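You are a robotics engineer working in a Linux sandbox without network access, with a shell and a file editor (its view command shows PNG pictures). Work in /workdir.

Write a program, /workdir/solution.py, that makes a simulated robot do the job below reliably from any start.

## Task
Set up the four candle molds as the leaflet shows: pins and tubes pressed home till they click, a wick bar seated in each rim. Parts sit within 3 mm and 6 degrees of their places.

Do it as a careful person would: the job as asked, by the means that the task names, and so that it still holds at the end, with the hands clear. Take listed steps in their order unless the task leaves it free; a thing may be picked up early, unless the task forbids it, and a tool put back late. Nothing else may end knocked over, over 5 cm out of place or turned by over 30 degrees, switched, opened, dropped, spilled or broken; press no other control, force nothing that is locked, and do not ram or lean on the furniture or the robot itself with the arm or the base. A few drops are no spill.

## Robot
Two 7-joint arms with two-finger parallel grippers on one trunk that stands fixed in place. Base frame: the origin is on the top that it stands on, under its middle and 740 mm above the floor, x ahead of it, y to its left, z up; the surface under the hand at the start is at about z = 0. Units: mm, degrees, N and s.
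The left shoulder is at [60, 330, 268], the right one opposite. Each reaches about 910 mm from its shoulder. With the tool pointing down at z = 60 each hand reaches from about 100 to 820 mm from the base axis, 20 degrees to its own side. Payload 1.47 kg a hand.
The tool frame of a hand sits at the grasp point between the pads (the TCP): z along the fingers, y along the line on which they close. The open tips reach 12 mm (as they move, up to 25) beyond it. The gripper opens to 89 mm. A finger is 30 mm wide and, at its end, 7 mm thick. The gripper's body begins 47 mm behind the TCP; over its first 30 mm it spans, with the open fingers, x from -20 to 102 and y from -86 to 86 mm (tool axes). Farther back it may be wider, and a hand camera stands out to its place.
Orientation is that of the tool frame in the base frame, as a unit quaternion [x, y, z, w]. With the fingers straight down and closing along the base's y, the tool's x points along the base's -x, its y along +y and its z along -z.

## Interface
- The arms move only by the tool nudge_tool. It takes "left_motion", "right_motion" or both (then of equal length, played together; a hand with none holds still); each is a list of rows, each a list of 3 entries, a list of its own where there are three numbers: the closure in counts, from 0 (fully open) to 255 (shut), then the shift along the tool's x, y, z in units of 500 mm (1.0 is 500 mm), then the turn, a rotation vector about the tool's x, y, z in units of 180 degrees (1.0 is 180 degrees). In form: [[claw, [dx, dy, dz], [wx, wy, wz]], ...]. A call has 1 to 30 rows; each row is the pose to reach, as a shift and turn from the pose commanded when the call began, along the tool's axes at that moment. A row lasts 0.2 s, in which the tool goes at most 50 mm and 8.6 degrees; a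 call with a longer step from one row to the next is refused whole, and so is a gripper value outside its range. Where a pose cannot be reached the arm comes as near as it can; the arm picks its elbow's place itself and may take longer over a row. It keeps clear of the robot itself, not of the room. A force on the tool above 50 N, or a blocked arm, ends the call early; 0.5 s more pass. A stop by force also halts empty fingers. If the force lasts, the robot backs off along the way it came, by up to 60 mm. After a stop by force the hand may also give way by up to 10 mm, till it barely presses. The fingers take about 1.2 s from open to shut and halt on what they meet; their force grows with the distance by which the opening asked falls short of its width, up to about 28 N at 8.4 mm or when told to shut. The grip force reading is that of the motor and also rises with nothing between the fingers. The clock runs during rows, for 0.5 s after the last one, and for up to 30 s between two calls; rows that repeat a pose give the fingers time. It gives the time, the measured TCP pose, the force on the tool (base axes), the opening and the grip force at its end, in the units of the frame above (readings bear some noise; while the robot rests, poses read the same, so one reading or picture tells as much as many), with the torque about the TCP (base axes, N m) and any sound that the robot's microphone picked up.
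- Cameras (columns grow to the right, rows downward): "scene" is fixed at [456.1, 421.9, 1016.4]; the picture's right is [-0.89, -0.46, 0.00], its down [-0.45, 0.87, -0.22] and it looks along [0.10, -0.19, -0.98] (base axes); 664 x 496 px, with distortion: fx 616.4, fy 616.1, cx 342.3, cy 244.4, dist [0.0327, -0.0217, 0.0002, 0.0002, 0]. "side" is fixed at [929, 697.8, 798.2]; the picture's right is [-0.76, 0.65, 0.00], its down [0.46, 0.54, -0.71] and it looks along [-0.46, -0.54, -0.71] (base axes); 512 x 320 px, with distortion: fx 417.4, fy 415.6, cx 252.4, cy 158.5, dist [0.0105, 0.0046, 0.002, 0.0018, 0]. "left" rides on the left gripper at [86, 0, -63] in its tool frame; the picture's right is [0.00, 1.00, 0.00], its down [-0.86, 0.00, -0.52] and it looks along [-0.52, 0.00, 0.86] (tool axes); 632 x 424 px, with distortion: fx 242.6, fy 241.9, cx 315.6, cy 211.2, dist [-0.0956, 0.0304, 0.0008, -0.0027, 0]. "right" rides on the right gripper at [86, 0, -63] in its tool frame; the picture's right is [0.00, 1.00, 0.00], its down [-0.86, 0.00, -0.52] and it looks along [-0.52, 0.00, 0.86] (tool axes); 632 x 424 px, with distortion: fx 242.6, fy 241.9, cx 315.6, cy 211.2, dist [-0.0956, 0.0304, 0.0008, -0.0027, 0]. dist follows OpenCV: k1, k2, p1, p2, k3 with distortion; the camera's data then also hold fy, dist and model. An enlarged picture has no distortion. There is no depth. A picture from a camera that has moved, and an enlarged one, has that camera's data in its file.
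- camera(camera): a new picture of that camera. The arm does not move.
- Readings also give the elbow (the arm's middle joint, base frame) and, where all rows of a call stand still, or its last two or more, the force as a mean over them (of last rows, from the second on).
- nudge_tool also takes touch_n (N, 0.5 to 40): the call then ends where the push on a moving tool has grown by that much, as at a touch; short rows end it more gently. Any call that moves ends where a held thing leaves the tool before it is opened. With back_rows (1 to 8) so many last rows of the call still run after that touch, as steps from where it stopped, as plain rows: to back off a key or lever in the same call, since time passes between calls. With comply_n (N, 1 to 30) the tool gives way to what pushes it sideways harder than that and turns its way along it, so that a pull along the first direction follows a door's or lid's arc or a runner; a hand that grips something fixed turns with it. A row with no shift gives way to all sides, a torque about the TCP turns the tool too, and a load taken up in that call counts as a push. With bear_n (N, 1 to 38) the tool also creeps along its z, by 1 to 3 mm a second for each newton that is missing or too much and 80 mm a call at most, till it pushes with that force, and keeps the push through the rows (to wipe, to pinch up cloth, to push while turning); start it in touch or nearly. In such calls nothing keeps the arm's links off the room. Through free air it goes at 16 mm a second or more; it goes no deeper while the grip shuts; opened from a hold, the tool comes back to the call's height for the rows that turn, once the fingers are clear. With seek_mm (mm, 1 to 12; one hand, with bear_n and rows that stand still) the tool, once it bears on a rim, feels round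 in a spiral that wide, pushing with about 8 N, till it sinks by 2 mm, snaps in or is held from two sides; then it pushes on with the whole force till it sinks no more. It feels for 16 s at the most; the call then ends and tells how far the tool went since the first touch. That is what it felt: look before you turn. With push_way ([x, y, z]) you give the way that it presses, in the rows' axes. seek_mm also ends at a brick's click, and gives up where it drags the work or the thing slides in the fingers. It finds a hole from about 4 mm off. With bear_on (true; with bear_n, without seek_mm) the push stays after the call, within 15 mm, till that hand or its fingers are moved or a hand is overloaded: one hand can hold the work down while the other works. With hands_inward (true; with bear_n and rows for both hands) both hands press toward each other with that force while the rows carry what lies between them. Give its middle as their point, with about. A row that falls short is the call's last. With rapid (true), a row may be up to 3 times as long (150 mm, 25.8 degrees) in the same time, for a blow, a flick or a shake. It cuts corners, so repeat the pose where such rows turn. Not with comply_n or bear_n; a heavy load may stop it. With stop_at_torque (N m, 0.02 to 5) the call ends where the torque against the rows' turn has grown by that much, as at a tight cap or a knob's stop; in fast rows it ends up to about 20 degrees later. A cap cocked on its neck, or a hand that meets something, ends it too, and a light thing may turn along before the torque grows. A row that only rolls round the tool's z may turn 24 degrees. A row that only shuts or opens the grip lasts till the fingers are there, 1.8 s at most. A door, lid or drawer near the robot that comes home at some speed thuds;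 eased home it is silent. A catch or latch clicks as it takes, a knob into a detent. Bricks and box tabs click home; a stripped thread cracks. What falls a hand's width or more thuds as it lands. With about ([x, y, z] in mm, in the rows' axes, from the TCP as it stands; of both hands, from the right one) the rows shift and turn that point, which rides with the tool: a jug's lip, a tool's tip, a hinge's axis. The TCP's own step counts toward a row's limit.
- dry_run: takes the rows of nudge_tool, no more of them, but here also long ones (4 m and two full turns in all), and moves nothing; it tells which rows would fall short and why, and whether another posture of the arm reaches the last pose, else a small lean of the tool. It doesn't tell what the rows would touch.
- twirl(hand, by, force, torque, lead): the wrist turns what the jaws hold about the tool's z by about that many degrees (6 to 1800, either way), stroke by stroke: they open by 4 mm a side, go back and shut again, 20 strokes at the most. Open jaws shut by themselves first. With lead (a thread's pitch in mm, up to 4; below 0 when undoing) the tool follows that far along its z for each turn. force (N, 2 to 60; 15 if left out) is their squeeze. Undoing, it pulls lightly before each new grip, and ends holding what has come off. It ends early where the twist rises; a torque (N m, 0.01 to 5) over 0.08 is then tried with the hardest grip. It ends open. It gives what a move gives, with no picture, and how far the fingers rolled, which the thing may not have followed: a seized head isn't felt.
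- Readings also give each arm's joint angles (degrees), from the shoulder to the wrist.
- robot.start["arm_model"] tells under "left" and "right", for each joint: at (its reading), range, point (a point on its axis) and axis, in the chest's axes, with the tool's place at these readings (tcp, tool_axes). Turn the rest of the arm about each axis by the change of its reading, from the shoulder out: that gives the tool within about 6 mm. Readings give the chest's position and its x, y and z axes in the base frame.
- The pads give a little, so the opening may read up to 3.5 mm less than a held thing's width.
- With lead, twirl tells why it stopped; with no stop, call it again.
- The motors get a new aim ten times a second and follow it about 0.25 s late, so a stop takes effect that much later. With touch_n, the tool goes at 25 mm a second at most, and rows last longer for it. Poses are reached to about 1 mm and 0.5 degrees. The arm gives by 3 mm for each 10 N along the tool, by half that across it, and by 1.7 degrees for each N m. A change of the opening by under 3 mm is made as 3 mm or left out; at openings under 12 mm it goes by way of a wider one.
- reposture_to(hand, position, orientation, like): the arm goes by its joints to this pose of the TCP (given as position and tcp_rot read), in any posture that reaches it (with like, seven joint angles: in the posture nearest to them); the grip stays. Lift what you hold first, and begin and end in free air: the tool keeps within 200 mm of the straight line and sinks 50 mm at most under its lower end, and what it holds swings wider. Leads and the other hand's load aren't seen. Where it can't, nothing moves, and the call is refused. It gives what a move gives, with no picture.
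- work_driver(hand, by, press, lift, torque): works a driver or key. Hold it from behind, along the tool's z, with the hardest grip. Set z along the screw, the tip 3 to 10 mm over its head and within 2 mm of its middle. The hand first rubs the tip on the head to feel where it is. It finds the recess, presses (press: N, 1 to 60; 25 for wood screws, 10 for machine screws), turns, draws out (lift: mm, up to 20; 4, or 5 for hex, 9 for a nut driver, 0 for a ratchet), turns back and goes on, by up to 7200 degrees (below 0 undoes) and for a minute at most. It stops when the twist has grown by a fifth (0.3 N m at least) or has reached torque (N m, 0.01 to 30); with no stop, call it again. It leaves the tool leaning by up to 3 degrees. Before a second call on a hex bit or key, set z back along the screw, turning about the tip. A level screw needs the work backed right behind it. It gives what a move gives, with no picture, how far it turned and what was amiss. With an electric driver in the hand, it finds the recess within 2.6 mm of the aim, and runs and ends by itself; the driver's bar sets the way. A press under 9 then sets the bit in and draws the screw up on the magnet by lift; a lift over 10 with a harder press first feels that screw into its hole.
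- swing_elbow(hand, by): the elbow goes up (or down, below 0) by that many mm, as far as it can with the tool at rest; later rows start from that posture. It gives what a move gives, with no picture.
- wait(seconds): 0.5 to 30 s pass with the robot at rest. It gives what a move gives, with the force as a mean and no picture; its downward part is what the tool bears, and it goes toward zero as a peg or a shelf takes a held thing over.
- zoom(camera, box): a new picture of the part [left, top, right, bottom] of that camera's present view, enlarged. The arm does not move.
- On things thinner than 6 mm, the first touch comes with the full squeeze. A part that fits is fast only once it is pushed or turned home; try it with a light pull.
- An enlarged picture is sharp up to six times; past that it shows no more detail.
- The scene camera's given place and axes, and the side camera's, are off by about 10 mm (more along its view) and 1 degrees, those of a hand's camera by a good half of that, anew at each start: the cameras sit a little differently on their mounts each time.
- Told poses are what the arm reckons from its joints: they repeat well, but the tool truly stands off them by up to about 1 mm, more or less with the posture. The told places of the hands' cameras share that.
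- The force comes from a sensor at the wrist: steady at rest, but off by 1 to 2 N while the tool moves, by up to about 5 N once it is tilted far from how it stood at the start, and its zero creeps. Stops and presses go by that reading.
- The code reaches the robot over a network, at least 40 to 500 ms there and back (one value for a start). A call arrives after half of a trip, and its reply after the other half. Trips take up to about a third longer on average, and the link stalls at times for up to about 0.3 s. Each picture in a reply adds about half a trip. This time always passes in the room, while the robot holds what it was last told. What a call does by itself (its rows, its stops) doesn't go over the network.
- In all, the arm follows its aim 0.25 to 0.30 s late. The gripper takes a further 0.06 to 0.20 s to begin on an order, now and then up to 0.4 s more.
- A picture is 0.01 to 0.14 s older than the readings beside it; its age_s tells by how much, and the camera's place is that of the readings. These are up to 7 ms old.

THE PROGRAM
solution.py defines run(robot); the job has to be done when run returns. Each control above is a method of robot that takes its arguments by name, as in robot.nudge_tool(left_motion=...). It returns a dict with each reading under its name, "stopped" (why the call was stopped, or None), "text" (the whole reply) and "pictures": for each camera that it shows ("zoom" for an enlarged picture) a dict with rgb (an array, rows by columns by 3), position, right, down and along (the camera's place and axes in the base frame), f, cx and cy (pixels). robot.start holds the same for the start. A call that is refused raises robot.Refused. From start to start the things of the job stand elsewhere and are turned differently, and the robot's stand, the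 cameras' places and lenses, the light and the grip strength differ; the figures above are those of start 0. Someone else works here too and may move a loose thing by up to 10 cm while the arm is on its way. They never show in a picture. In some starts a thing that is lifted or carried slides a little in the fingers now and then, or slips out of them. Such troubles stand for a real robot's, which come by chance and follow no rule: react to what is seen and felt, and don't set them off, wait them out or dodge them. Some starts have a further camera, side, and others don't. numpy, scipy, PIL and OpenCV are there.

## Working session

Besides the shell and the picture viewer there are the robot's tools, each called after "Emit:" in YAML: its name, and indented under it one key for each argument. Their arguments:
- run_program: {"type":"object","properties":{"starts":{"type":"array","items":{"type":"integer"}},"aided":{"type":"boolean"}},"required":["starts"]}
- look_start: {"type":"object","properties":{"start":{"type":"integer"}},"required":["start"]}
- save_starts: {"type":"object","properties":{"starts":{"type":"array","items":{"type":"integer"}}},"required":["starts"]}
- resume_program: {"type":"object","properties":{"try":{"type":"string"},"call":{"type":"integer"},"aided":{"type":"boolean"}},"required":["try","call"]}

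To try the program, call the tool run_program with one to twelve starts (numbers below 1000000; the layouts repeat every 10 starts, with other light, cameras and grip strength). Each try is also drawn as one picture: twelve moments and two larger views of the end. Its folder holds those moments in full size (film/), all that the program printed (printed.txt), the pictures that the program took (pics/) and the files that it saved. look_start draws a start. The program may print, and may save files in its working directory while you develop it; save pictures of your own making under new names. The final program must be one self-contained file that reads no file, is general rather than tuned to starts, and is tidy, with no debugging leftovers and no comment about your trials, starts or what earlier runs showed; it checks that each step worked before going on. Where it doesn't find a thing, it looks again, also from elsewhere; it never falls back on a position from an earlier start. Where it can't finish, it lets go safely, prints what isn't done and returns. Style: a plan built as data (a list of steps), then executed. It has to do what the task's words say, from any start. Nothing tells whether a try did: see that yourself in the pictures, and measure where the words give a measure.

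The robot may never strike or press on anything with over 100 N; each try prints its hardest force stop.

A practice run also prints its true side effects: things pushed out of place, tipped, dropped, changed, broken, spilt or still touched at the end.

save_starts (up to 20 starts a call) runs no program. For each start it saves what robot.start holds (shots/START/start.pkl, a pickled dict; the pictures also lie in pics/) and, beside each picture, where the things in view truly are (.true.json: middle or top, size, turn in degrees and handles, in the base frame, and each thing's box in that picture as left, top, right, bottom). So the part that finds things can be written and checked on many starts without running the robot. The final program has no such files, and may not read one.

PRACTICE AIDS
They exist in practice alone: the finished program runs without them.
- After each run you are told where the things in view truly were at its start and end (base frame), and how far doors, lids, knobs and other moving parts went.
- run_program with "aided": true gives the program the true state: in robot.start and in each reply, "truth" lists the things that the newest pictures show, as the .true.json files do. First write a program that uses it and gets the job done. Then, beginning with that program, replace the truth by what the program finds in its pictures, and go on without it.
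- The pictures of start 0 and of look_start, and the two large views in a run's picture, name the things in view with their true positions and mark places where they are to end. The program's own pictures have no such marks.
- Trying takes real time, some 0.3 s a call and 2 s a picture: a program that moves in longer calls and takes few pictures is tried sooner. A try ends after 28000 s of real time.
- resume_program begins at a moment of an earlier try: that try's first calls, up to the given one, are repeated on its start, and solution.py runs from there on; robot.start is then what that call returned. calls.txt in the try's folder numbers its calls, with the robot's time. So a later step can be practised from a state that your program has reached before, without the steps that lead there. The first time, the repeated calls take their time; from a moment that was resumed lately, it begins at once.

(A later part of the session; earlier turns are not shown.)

```bash
cd /workdir; ls
```

```text
dev
pics
runs
shots
solution.py
start0
```

```bash
cd /workdir && cp solution.py dev/final_045.py && md5sum solution.py
```

```text
907d13c8a355f374194cee281f6ba71e  solution.py
```

Emit:
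run_program:
  starts: [320,321,322,323,324,325,326,327,328,329]

```text
start 320: the program ran to its end; ended at 1066 s after 712 calls; force stops 0; side effects: none; picture: runs/045_start320/film.png
truly, at the start (base frame, mm): wick bar middle [351.0, 257.0, 15.0], turned 41.0 degrees; wick bar middle [247.0, 325.0, 15.0], turned 56.0 degrees; wick bar middle [410.0, 373.0, 9.0], turned -16.0 degrees; wick bar middle [283.0, 155.0, 15.0], turned -154.0 degrees; wick pin middle [335.0, 118.0, 66.0], turned -180.0 degrees; short mold tube middle [487.0, 287.0, 31.0], turned 107.0 degrees; wick pin middle [295.0, 118.0, 66.0], turned -180.0 degrees; tall mold tube middle [833.0, 58.0, 31.0], turned -90.0 degrees; wick pin middle [255.0, 118.0, 66.0], turned -180.0 degrees; tall mold tube middle [825.0, 187.0, 31.0], turned 20.0 degrees; wick pin middle [215.0, 118.0, 66.0], turned -180.0 degrees; short mold tube middle [708.0, 258.0, 31.0], turned -167.0 degrees; candle mold leaflet middle [544.0, -103.0, 133.0], turned -174.0 degrees; work board middle [550.0, 202.0, 17.0], turned -180.0 degrees; mold rack middle [550.0, 152.0, 22.0], turned -180.0 degrees
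truly, at the end (base frame, mm): wick bar middle [668.0, 153.0, 87.0], turned 0.0 degrees; wick bar middle [432.0, 152.0, 87.0], turned 0.0 degrees; wick bar middle [589.0, 152.0, 117.0], turned -180.0 degrees; wick bar middle [512.0, 152.0, 117.0], turned -180.0 degrees; wick pin middle [667.0, 153.0, 82.0], turned 169.0 degrees; short mold tube middle [667.0, 153.0, 54.0], turned 45.0 degrees; wick pin middle [589.0, 153.0, 82.0], turned -175.0 degrees; tall mold tube middle [589.0, 153.0, 69.0], turned -31.0 degrees; wick pin middle [511.0, 152.0, 82.0], turned -175.0 degrees; tall mold tube middle [511.0, 152.0, 69.0], turned 12.0 degrees; wick pin middle [433.0, 152.0, 82.0], turned 173.0 degrees; short mold tube middle [433.0, 152.0, 54.0], turned -85.0 degrees
All four molds are set up.

start 321: the program ran to its end; ended at 1363 s after 848 calls; force stops 0; side effects: none; picture: runs/045_start321/film.png
truly, at the start (base frame, mm): wick bar middle [344.0, -186.0, 15.0], turned -153.0 degrees; wick bar middle [453.0, 100.0, 15.0], turned 9.0 degrees; wick bar middle [547.0, -23.0, 15.0], turned 112.0 degrees; wick bar middle [257.0, -26.0, 9.0], turned -114.0 degrees; wick pin middle [391.0, -153.0, 66.0], turned 135.0 degrees; short mold tube middle [789.0, -328.0, 31.0], turned 42.0 degrees; wick pin middle [363.0, -125.0, 66.0], turned 135.0 degrees; tall mold tube middle [711.0, -565.0, 31.0], turned -70.0 degrees; wick pin middle [335.0, -97.0, 66.0], turned 135.0 degrees; tall mold tube middle [646.0, -498.0, 31.0], turned 6.0 degrees; wick pin middle [306.0, -68.0, 66.0], turned 135.0 degrees; short mold tube middle [851.0, -378.0, 31.0], turned 135.0 degrees; candle mold leaflet middle [395.0, -515.0, 133.0], turned 133.0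 degrees; work board middle [602.0, -246.0, 17.0], turned 135.0 degrees; mold rack middle [567.0, -282.0, 22.0], turned 135.0 degrees
truly, at the end (base frame, mm): wick bar middle [651.0, -365.0, 87.0], turned 135.0 degrees; wick bar middle [540.0, -254.0, 117.0], turned -45.0 degrees; wick bar middle [595.0, -310.0, 117.0], turned 135.0 degrees; wick bar middle [181.0, -1.0, 9.0], turned -107.0 degrees; wick pin middle [650.0, -364.0, 82.0], turned 136.0 degrees; short mold tube middle [650.0, -364.0, 54.0], turned 24.0 degrees; wick pin middle [595.0, -309.0, 82.0], turned 135.0 degrees; tall mold tube middle [595.0, -309.0, 69.0], turned -114.0 degrees; wick pin middle [539.0, -254.0, 82.0], turned 135.0 degrees; tall mold tube middle [539.0, -254.0, 69.0], turned -24.0 degrees; wick pin middle [484.0, -199.0, 82.0], turned 135.0 degrees; short mold tube middle [484.0, -199.0, 54.0], turned -68.0 degrees; candle mold leaflet middle [395.0, -515.0, 133.0], turned 133.0 degrees
Stopped because the wick bar is out of reach. Not done: seat wick bar 4; check the finished molds.

start 322: the program ran to its end; ended at 1569 s after 847 calls; force stops 0; side effects: none; picture: runs/045_start322/film.png
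truly, at the start (base frame, mm): wick bar middle [520.0, -88.0, 14.0], turned -122.0 degrees; wick bar middle [315.0, 96.0, 9.0], turned 66.0 degrees; wick bar middle [544.0, -284.0, 15.0], turned 155.0 degrees; wick bar middle [330.0, -15.0, 15.0], turned -20.0 degrees; wick pin middle [285.0, -188.0, 66.0], turned 135.0 degrees; short mold tube middle [573.0, -495.0, 31.0], turned -42.0 degrees; wick pin middle [257.0, -160.0, 66.0], turned 135.0 degrees; tall mold tube middle [648.0, -419.0, 31.0], turned 35.0 degrees; wick pin middle [229.0, -132.0, 66.0], turned 135.0 degrees; tall mold tube middle [766.0, -371.0, 31.0], turned -110.0 degrees; wick pin middle [200.0, -104.0, 66.0], turned 135.0 degrees; short mold tube middle [864.0, -472.0, 28.0], turned -127.0 degrees; mold rack middle [461.0, -317.0, 22.0], turned 135.0 degrees; work board middle [496.0, -281.0, 17.0], turned 135.0 degrees; candle mold leaflet middle [277.0, -524.0, 133.0], turned 144.0 degrees
truly, at the end (base frame, mm): wick bar middle [489.0, -345.0, 117.0], turned 136.0 degrees; wick bar middle [379.0, -234.0, 87.0], turned -45.0 degrees; wick bar middle [545.0, -400.0, 87.0], turned 135.0 degrees; wick bar middle [434.0, -290.0, 117.0], turned -46.0 degrees; wick pin middle [544.0, -399.0, 82.0], turned 135.0 degrees; short mold tube middle [544.0, -399.0, 54.0], turned -19.0 degrees; wick pin middle [489.0, -344.0, 82.0], turned 135.0 degrees; tall mold tube middle [489.0, -344.0, 69.0], turned -12.0 degrees; wick pin middle [433.0, -289.0, 82.0], turned 135.0 degrees; tall mold tube middle [433.0, -289.0, 69.0], turned -87.0 degrees; wick pin middle [378.0, -234.0, 82.0], turned 145.0 degrees; short mold tube middle [378.0, -234.0, 54.0], turned -172.0 degrees; candle mold leaflet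 middle [277.0, -524.0, 133.0], turned 144.0 degrees
All four molds are set up.

start 323: the program ran to its end; ended at 1053 s after 730 calls; force stops 0; side effects: none; picture: runs/045_start323/film.png
truly, at the start (base frame, mm): wick bar middle [433.0, -262.0, 15.0], turned 133.0 degrees; wick bar middle [385.0, -98.0, 15.0], turned 132.0 degrees; wick bar middle [344.0, -196.0, 15.0], turned 157.0 degrees; wick bar middle [641.0, -151.0, 15.0], turned -88.0 degrees; wick pin middle [391.0, -153.0, 66.0], turned 135.0 degrees; short mold tube middle [816.0, -424.0, 31.0], turned -35.0 degrees; wick pin middle [363.0, -125.0, 66.0], turned 135.0 degrees; tall mold tube middle [919.0, -318.0, 28.0], turned -70.0 degrees; wick pin middle [335.0, -97.0, 66.0], turned 135.0 degrees; tall mold tube middle [718.0, -551.0, 31.0], turned 178.0 degrees; wick pin middle [306.0, -68.0, 66.0], turned 135.0 degrees; short mold tube middle [832.0, -264.0, 31.0], turned 149.0 degrees; candle mold leaflet middle [408.0, -528.0, 133.0], turned 146.0 degrees; mold rack middle [567.0, -281.0, 22.0], turned 135.0 degrees; work board middle [602.0, -246.0, 17.0], turned 135.0 degrees
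truly, at the end (base frame, mm): wick bar middle [595.0, -309.0, 117.0], turned 135.0 degrees; wick bar middle [484.0, -199.0, 87.0], turned 136.0 degrees; wick bar middle [539.0, -254.0, 117.0], turned 135.0 degrees; wick bar middle [650.0, -363.0, 87.0], turned -45.0 degrees; wick pin middle [650.0, -364.0, 82.0], turned 136.0 degrees; short mold tube middle [650.0, -364.0, 54.0], turned -49.0 degrees; wick pin middle [595.0, -309.0, 82.0], turned 135.0 degrees; tall mold tube middle [595.0, -309.0, 69.0], turned -115.0 degrees; wick pin middle [539.0, -254.0, 82.0], turned 135.0 degrees; tall mold tube middle [539.0, -254.0, 69.0], turned -132.0 degrees; wick pin middle [484.0, -199.0, 82.0], turned 145.0 degrees; short mold tube middle [484.0, -199.0, 54.0], turned -64.0 degrees; candle mold leaflet middle [408.0, -528.0, 133.0], turned 146.0 degrees
All four molds are set up.

start 324: the program ran to its end; ended at 1299 s after 841 calls; force stops 0; side effects: none; picture: runs/045_start324/film.png
truly, at the start (base frame, mm): wick bar middle [538.0, -93.0, 12.0], turned 23.0 degrees; wick bar middle [325.0, -112.0, 15.0], turned 60.0 degrees; wick bar middle [578.0, -200.0, 15.0], turned 170.0 degrees; wick bar middle [180.0, -159.0, 15.0], turned -161.0 degrees; wick pin middle [320.0, -224.0, 66.0], turned 135.0 degrees; short mold tube middle [702.0, -414.0, 31.0], turned 50.0 degrees; wick pin middle [292.0, -196.0, 66.0], turned 135.0 degrees; tall mold tube middle [654.0, -306.0, 31.0], turned -158.0 degrees; wick pin middle [264.0, -167.0, 66.0], turned 135.0 degrees; tall mold tube middle [791.0, -337.0, 28.0], turned 144.0 degrees; wick pin middle [236.0, -139.0, 66.0], turned 135.0 degrees; short mold tube middle [727.0, -622.0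, 31.0], turned 113.0 degrees; candle mold leaflet middle [294.0, -555.0, 133.0], turned 122.0 degrees; mold rack middle [496.0, -352.0, 22.0], turned 135.0 degrees; work board middle [532.0, -317.0, 17.0], turned 135.0 degrees
truly, at the end (base frame, mm): wick bar middle [524.0, -380.0, 117.0], turned -45.0 degrees; wick bar middle [469.0, -325.0, 117.0], turned -45.0 degrees; wick bar middle [579.0, -435.0, 87.0], turned 135.0 degrees; wick bar middle [413.0, -269.0, 87.0], turned 135.0 degrees; wick pin middle [579.0, -435.0, 82.0], turned 135.0 degrees; short mold tube middle [579.0, -435.0, 54.0], turned -37.0 degrees; wick pin middle [524.0, -380.0, 82.0], turned 135.0 degrees; tall mold tube middle [524.0, -380.0, 69.0], turned -141.0 degrees; wick pin middle [469.0, -325.0, 82.0], turned 136.0 degrees; tall mold tube middle [469.0, -325.0, 69.0], turned -88.0 degrees; wick pin middle [414.0, -269.0, 82.0], turned 135.0 degrees; short mold tube middle [414.0, -269.0, 54.0], turned -34.0 degrees; candle mold leaflet middle [294.0, -555.0, 133.0], turned 122.0 degrees
All four molds are set up.

start 325: the program ran to its end; ended at 2760 s after 1559 calls; force stops 0; side effects: mould tube3 on the floor; picture: runs/045_start325/film.png
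truly, at the start (base frame, mm): wick bar middle [605.0, -55.0, 15.0], turned -80.0 degrees; wick bar middle [283.0, -112.0, 15.0], turned -113.0 degrees; wick bar middle [591.0, -184.0, 15.0], turned 94.0 degrees; wick bar middle [451.0, 98.0, 9.0], turned 120.0 degrees; wick pin middle [427.0, -189.0, 66.0], turned 135.0 degrees; short mold tube middle [857.0, -451.0, 31.0], turned 155.0 degrees; wick pin middle [398.0, -160.0, 66.0], turned 135.0 degrees; tall mold tube middle [736.0, -551.0, 31.0], turned 179.0 degrees; wick pin middle [370.0, -132.0, 66.0], turned 135.0 degrees; tall mold tube middle [733.0, -229.0, 31.0], turned 78.0 degrees; wick pin middle [342.0, -104.0, 66.0], turned 135.0 degrees; short mold tube middle [915.0, -365.0, 31.0], turned -169.0 degrees; candle mold leaflet middle [377.0, -446.0, 133.0], turned 132.0 degrees; mold rack middle [602.0, -317.0, 22.0], turned 135.0 degrees; work board middle [638.0, -282.0, 17.0], turned 135.0 degrees
truly, at the end (base frame, mm): wick bar middle [605.0, -55.0, 15.0], turned -80.0 degrees; wick bar middle [283.0, -112.0, 15.0], turned -113.0 degrees; wick bar middle [591.0, -184.0, 15.0], turned 94.0 degrees; wick bar middle [451.0, 98.0, 9.0], turned 120.0 degrees; wick pin middle [685.0, -400.0, 82.0], turned 135.0 degrees; short mold tube middle [685.0, -400.0, 54.0], turned -135.0 degrees; wick pin middle [630.0, -344.0, 82.0], turned 135.0 degrees; tall mold tube middle [630.0, -344.0, 69.0], turned -172.0 degrees; wick pin middle [575.0, -289.0, 82.0], turned 135.0 degrees; tall mold tube middle [575.0, -289.0, 69.0], turned -107.0 degrees; wick pin middle [520.0, -234.0, 82.0], turned 135.0 degrees; short mold tube middle [1264.0, -387.0, -716.0], turned -152.0 degrees; candle mold leaflet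 middle [378.0, -447.0, 133.0], turned 132.0 degrees
Stopped because the short tube is not where it was. Not done: press short tube 2 home; seat wick bar 1; seat wick bar 2; seat wick bar 3; seat wick bar 4; check the finished molds.

start 326: the program ran to its end; ended at 1030 s after 698 calls; force stops 0; side effects: none; picture: runs/045_start326/film.png
truly, at the start (base frame, mm): wick bar middle [249.0, 144.0, 15.0], turned 179.0 degrees; wick bar middle [152.0, 246.0, 9.0], turned 54.0 degrees; wick bar middle [572.0, 254.0, 15.0], turned -31.0 degrees; wick bar middle [500.0, 78.0, 15.0], turned 163.0 degrees; wick pin middle [335.0, 118.0, 66.0], turned -180.0 degrees; short mold tube middle [902.0, 149.0, 31.0], turned -145.0 degrees; wick pin middle [295.0, 118.0, 66.0], turned -180.0 degrees; tall mold tube middle [652.0, 308.0, 31.0], turned -136.0 degrees; wick pin middle [255.0, 118.0, 66.0], turned -180.0 degrees; tall mold tube middle [759.0, 334.0, 31.0], turned 153.0 degrees; wick pin middle [215.0, 118.0, 66.0], turned -180.0 degrees; short mold tube middle [798.0, 76.0, 31.0], turned -152.0 degrees; candle mold leaflet middle [493.0, -131.0, 133.0], turned 176.0 degrees; mold rack middle [550.0, 152.0, 22.0], turned -180.0 degrees; work board middle [550.0, 202.0, 17.0], turned -180.0 degrees
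truly, at the end (base frame, mm): wick bar middle [511.0, 152.0, 117.0], turned -180.0 degrees; wick bar middle [433.0, 152.0, 87.0], turned 0.0 degrees; wick bar middle [667.0, 152.0, 87.0], turned 0.0 degrees; wick bar middle [590.0, 152.0, 117.0], turned -180.0 degrees; wick pin middle [667.0, 152.0, 82.0], turned -171.0 degrees; short mold tube middle [667.0, 152.0, 54.0], turned -86.0 degrees; wick pin middle [589.0, 152.0, 82.0], turned -173.0 degrees; tall mold tube middle [589.0, 152.0, 69.0], turned -89.0 degrees; wick pin middle [511.0, 152.0, 82.0], turned -174.0 degrees; tall mold tube middle [511.0, 152.0, 69.0], turned 109.0 degrees; wick pin middle [433.0, 152.0, 82.0], turned 173.0 degrees; short mold tube middle [433.0, 152.0, 54.0], turned -86.0 degrees
All four molds are set up.

start 327: the program ran to its end; ended at 1244 s after 839 calls; force stops 0; side effects: none; picture: runs/045_start327/film.png
truly, at the start (base frame, mm): wick bar middle [418.0, -26.0, 15.0], turned -65.0 degrees; wick bar middle [423.0, -110.0, 15.0], turned -110.0 degrees; wick bar middle [346.0, -197.0, 15.0], turned 177.0 degrees; wick bar middle [639.0, -56.0, 12.0], turned 83.0 degrees; wick pin middle [391.0, -153.0, 66.0], turned 135.0 degrees; short mold tube middle [930.0, -372.0, 31.0], turned -38.0 degrees; wick pin middle [363.0, -125.0, 66.0], turned 135.0 degrees; tall mold tube middle [761.0, -575.0, 31.0], turned 112.0 degrees; wick pin middle [335.0, -97.0, 66.0], turned 135.0 degrees; tall mold tube middle [648.0, -232.0, 31.0], turned 13.0 degrees; wick pin middle [306.0, -68.0, 66.0], turned 135.0 degrees; short mold tube middle [836.0, -451.0, 31.0], turned -158.0 degrees; candle mold leaflet middle [455.0, -492.0, 133.0], turned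 133.0 degrees; mold rack middle [567.0, -282.0, 22.0], turned 135.0 degrees; work board middle [602.0, -246.0, 17.0], turned 135.0 degrees
truly, at the end (base frame, mm): wick bar middle [485.0, -198.0, 87.0], turned -45.0 degrees; wick bar middle [594.0, -309.0, 117.0], turned -45.0 degrees; wick bar middle [539.0, -253.0, 117.0], turned 135.0 degrees; wick bar middle [650.0, -365.0, 87.0], turned 135.0 degrees; wick pin middle [650.0, -364.0, 82.0], turned 135.0 degrees; short mold tube middle [650.0, -364.0, 54.0], turned -110.0 degrees; wick pin middle [595.0, -309.0, 82.0], turned 135.0 degrees; tall mold tube middle [595.0, -309.0, 69.0], turned -107.0 degrees; wick pin middle [540.0, -254.0, 82.0], turned 135.0 degrees; tall mold tube middle [540.0, -254.0, 69.0], turned 29.0 degrees; wick pin middle [485.0, -199.0, 82.0], turned 145.0 degrees; short mold tube middle [485.0, -199.0, 54.0], turned -103.0 degrees; candle mold leaflet middle [455.0, -492.0, 133.0], turned 133.0 degrees
All four molds are set up.

start 328: the program ran to its end; ended at 1150 s after 662 calls; force stops 0; side effects: none; picture: runs/045_start328/film.png
truly, at the start (base frame, mm): wick bar middle [639.0, -110.0, 15.0], turned 139.0 degrees; wick bar middle [414.0, -214.0, 12.0], turned 41.0 degrees; wick bar middle [692.0, -60.0, 15.0], turned 174.0 degrees; wick bar middle [509.0, 120.0, 15.0], turned -11.0 degrees; wick pin middle [427.0, -118.0, 66.0], turned 135.0 degrees; short mold tube middle [733.0, -506.0, 31.0], turned 156.0 degrees; wick pin middle [398.0, -90.0, 66.0], turned 135.0 degrees; tall mold tube middle [851.0, -427.0, 31.0], turned -167.0 degrees; wick pin middle [370.0, -61.0, 66.0], turned 135.0 degrees; tall mold tube middle [938.0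, -335.0, 31.0], turned -129.0 degrees; wick pin middle [342.0, -33.0, 66.0], turned 135.0 degrees; short mold tube middle [742.0, -231.0, 31.0], turned 96.0 degrees; candle mold leaflet middle [419.0, -472.0, 133.0], turned 140.0 degrees; mold rack middle [602.0, -246.0, 22.0], turned 135.0 degrees; work board middle [638.0, -211.0, 17.0], turned 135.0 degrees
truly, at the end (base frame, mm): wick bar middle [685.0, -329.0, 87.0], turned 135.0 degrees; wick bar middle [575.0, -219.0, 117.0], turned -45.0 degrees; wick bar middle [630.0, -274.0, 117.0], turned 135.0 degrees; wick bar middle [520.0, -164.0, 87.0], turned -45.0 degrees; wick pin middle [685.0, -329.0, 82.0], turned 136.0 degrees; short mold tube middle [685.0, -329.0, 54.0], turned -130.0 degrees; wick pin middle [630.0, -274.0, 82.0], turned 135.0 degrees; tall mold tube middle [630.0, -274.0, 69.0], turned -108.0 degrees; wick pin middle [575.0, -219.0, 82.0], turned 135.0 degrees; tall mold tube middle [575.0, -219.0, 69.0], turned -110.0 degrees; wick pin middle [520.0, -163.0, 82.0], turned 150.0 degrees; short mold tube middle [520.0, -163.0, 54.0], turned 5.0 degrees; candle mold leaflet middle [419.0, -472.0, 133.0], turned 140.0 degrees
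All four molds are set up.

start 329: the program ran to its end; ended at 1473 s after 986 calls; force stops 0; side effects: none; picture: runs/045_start329/film.png
truly, at the start (base frame, mm): wick bar middle [570.0, 94.0, 7.0], turned -37.0 degrees; wick bar middle [346.0, -1.0, 15.0], turned -42.0 degrees; wick bar middle [517.0, -322.0, 11.0], turned 105.0 degrees; wick bar middle [585.0, -16.0, 15.0], turned -68.0 degrees; wick pin middle [391.0, -82.0, 66.0], turned 135.0 degrees; short mold tube middle [722.0, -190.0, 31.0], turned 24.0 degrees; wick pin middle [363.0, -54.0, 66.0], turned 135.0 degrees; tall mold tube middle [604.0, -399.0, 30.0], turned -41.0 degrees; wick pin middle [334.0, -26.0, 66.0], turned 135.0 degrees; tall mold tube middle [837.0, -229.0, 31.0], turned 77.0 degrees; wick pin middle [306.0, 2.0, 66.0], turned 135.0 degrees; short mold tube middle [931.0, -398.0, 29.0], turned 61.0 degrees; mold rack middle [567.0, -211.0, 22.0], turned 135.0 degrees; candle mold leaflet middle [453.0, -483.0, 133.0], turned 133.0 degrees; work board middle [602.0, -175.0, 17.0], turned 135.0 degrees
truly, at the end (base frame, mm): wick bar middle [483.0, -128.0, 87.0], turned -45.0 degrees; wick bar middle [540.0, -183.0, 117.0], turned -45.0 degrees; wick bar middle [649.0, -293.0, 87.0], turned 135.0 degrees; wick bar middle [594.0, -238.0, 117.0], turned -45.0 degrees; wick pin middle [650.0, -293.0, 82.0], turned 135.0 degrees; short mold tube middle [650.0, -293.0, 54.0], turned 18.0 degrees; wick pin middle [595.0, -238.0, 82.0], turned 135.0 degrees; tall mold tube middle [595.0, -238.0, 69.0], turned 142.0 degrees; wick pin middle [539.0, -183.0, 82.0], turned 142.0 degrees; tall mold tube middle [539.0, -183.0, 69.0], turned 125.0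 degrees; wick pin middle [484.0, -128.0, 82.0], turned 146.0 degrees; short mold tube middle [484.0, -128.0, 54.0], turned 36.0 degrees; candle mold leaflet middle [453.0, -483.0, 133.0], turned 133.0 degrees
All four molds are set up.
```

```bash
cd /workdir; md5sum solution.py; wc -l dev/src/*.py; ls runs/045_start321 runs/045_start325; cat dev/sheet.py
```

```text
907d13c8a355f374194cee281f6ba71e  solution.py
  234 dev/src/10_geometry.py
  209 dev/src/20_vision.py
  262 dev/src/25_finding.py
  208 dev/src/30_arm.py
  169 dev/src/40_hand.py
  127 dev/src/45_grasps.py
  250 dev/src/50_bench.py
  370 dev/src/60_job.py
   25 dev/src/90_run.py
 1854 total
runs/045_start321:
calls.txt
film
film.png
pics
printed.txt
solution.py

runs/045_start325:
calls.txt
film
film.png
pics
printed.txt
solution.py
"""sheet.py RUN out call before after [...]: pictures around calls"""
import cv2, glob, numpy as np, os, sys
def sheet(ev,out,w=380):
    rows=[]
    for d,c,b,a in ev:
        d='/workdir/runs/'+d
        L=[l.split() for l in open(d+'/calls.txt').read().splitlines()]
        C=[int(l[0]) for l in L if l[3] in('camera','zoom')]
        P=sorted((p for p in glob.glob(d+'/pics/*.png') if not os.path.basename(p).startswith('000')),key=lambda p:int(os.path.basename(p).split('_')[0]))
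        i=min(range(len(C)),key=lambda k:abs(C[k]-c))
        for k in range(max(i-b,0),min(i+a+1,len(C))):
            im=cv2.resize(cv2.imread(P[k]),(w,w*255//380),interpolation=cv2.INTER_AREA); cv2.putText(im,f'{d[-3:]} call {C[k]}',(5,20),0,0.6,(0,0,255),2); rows.append(im)
    rows+= [0*rows[0]]*(-len(rows)%5)
    cv2.imwrite(out,np.vstack([np.hstack(rows[i:i+5]) for i in range(0,len(rows),5)]))
```

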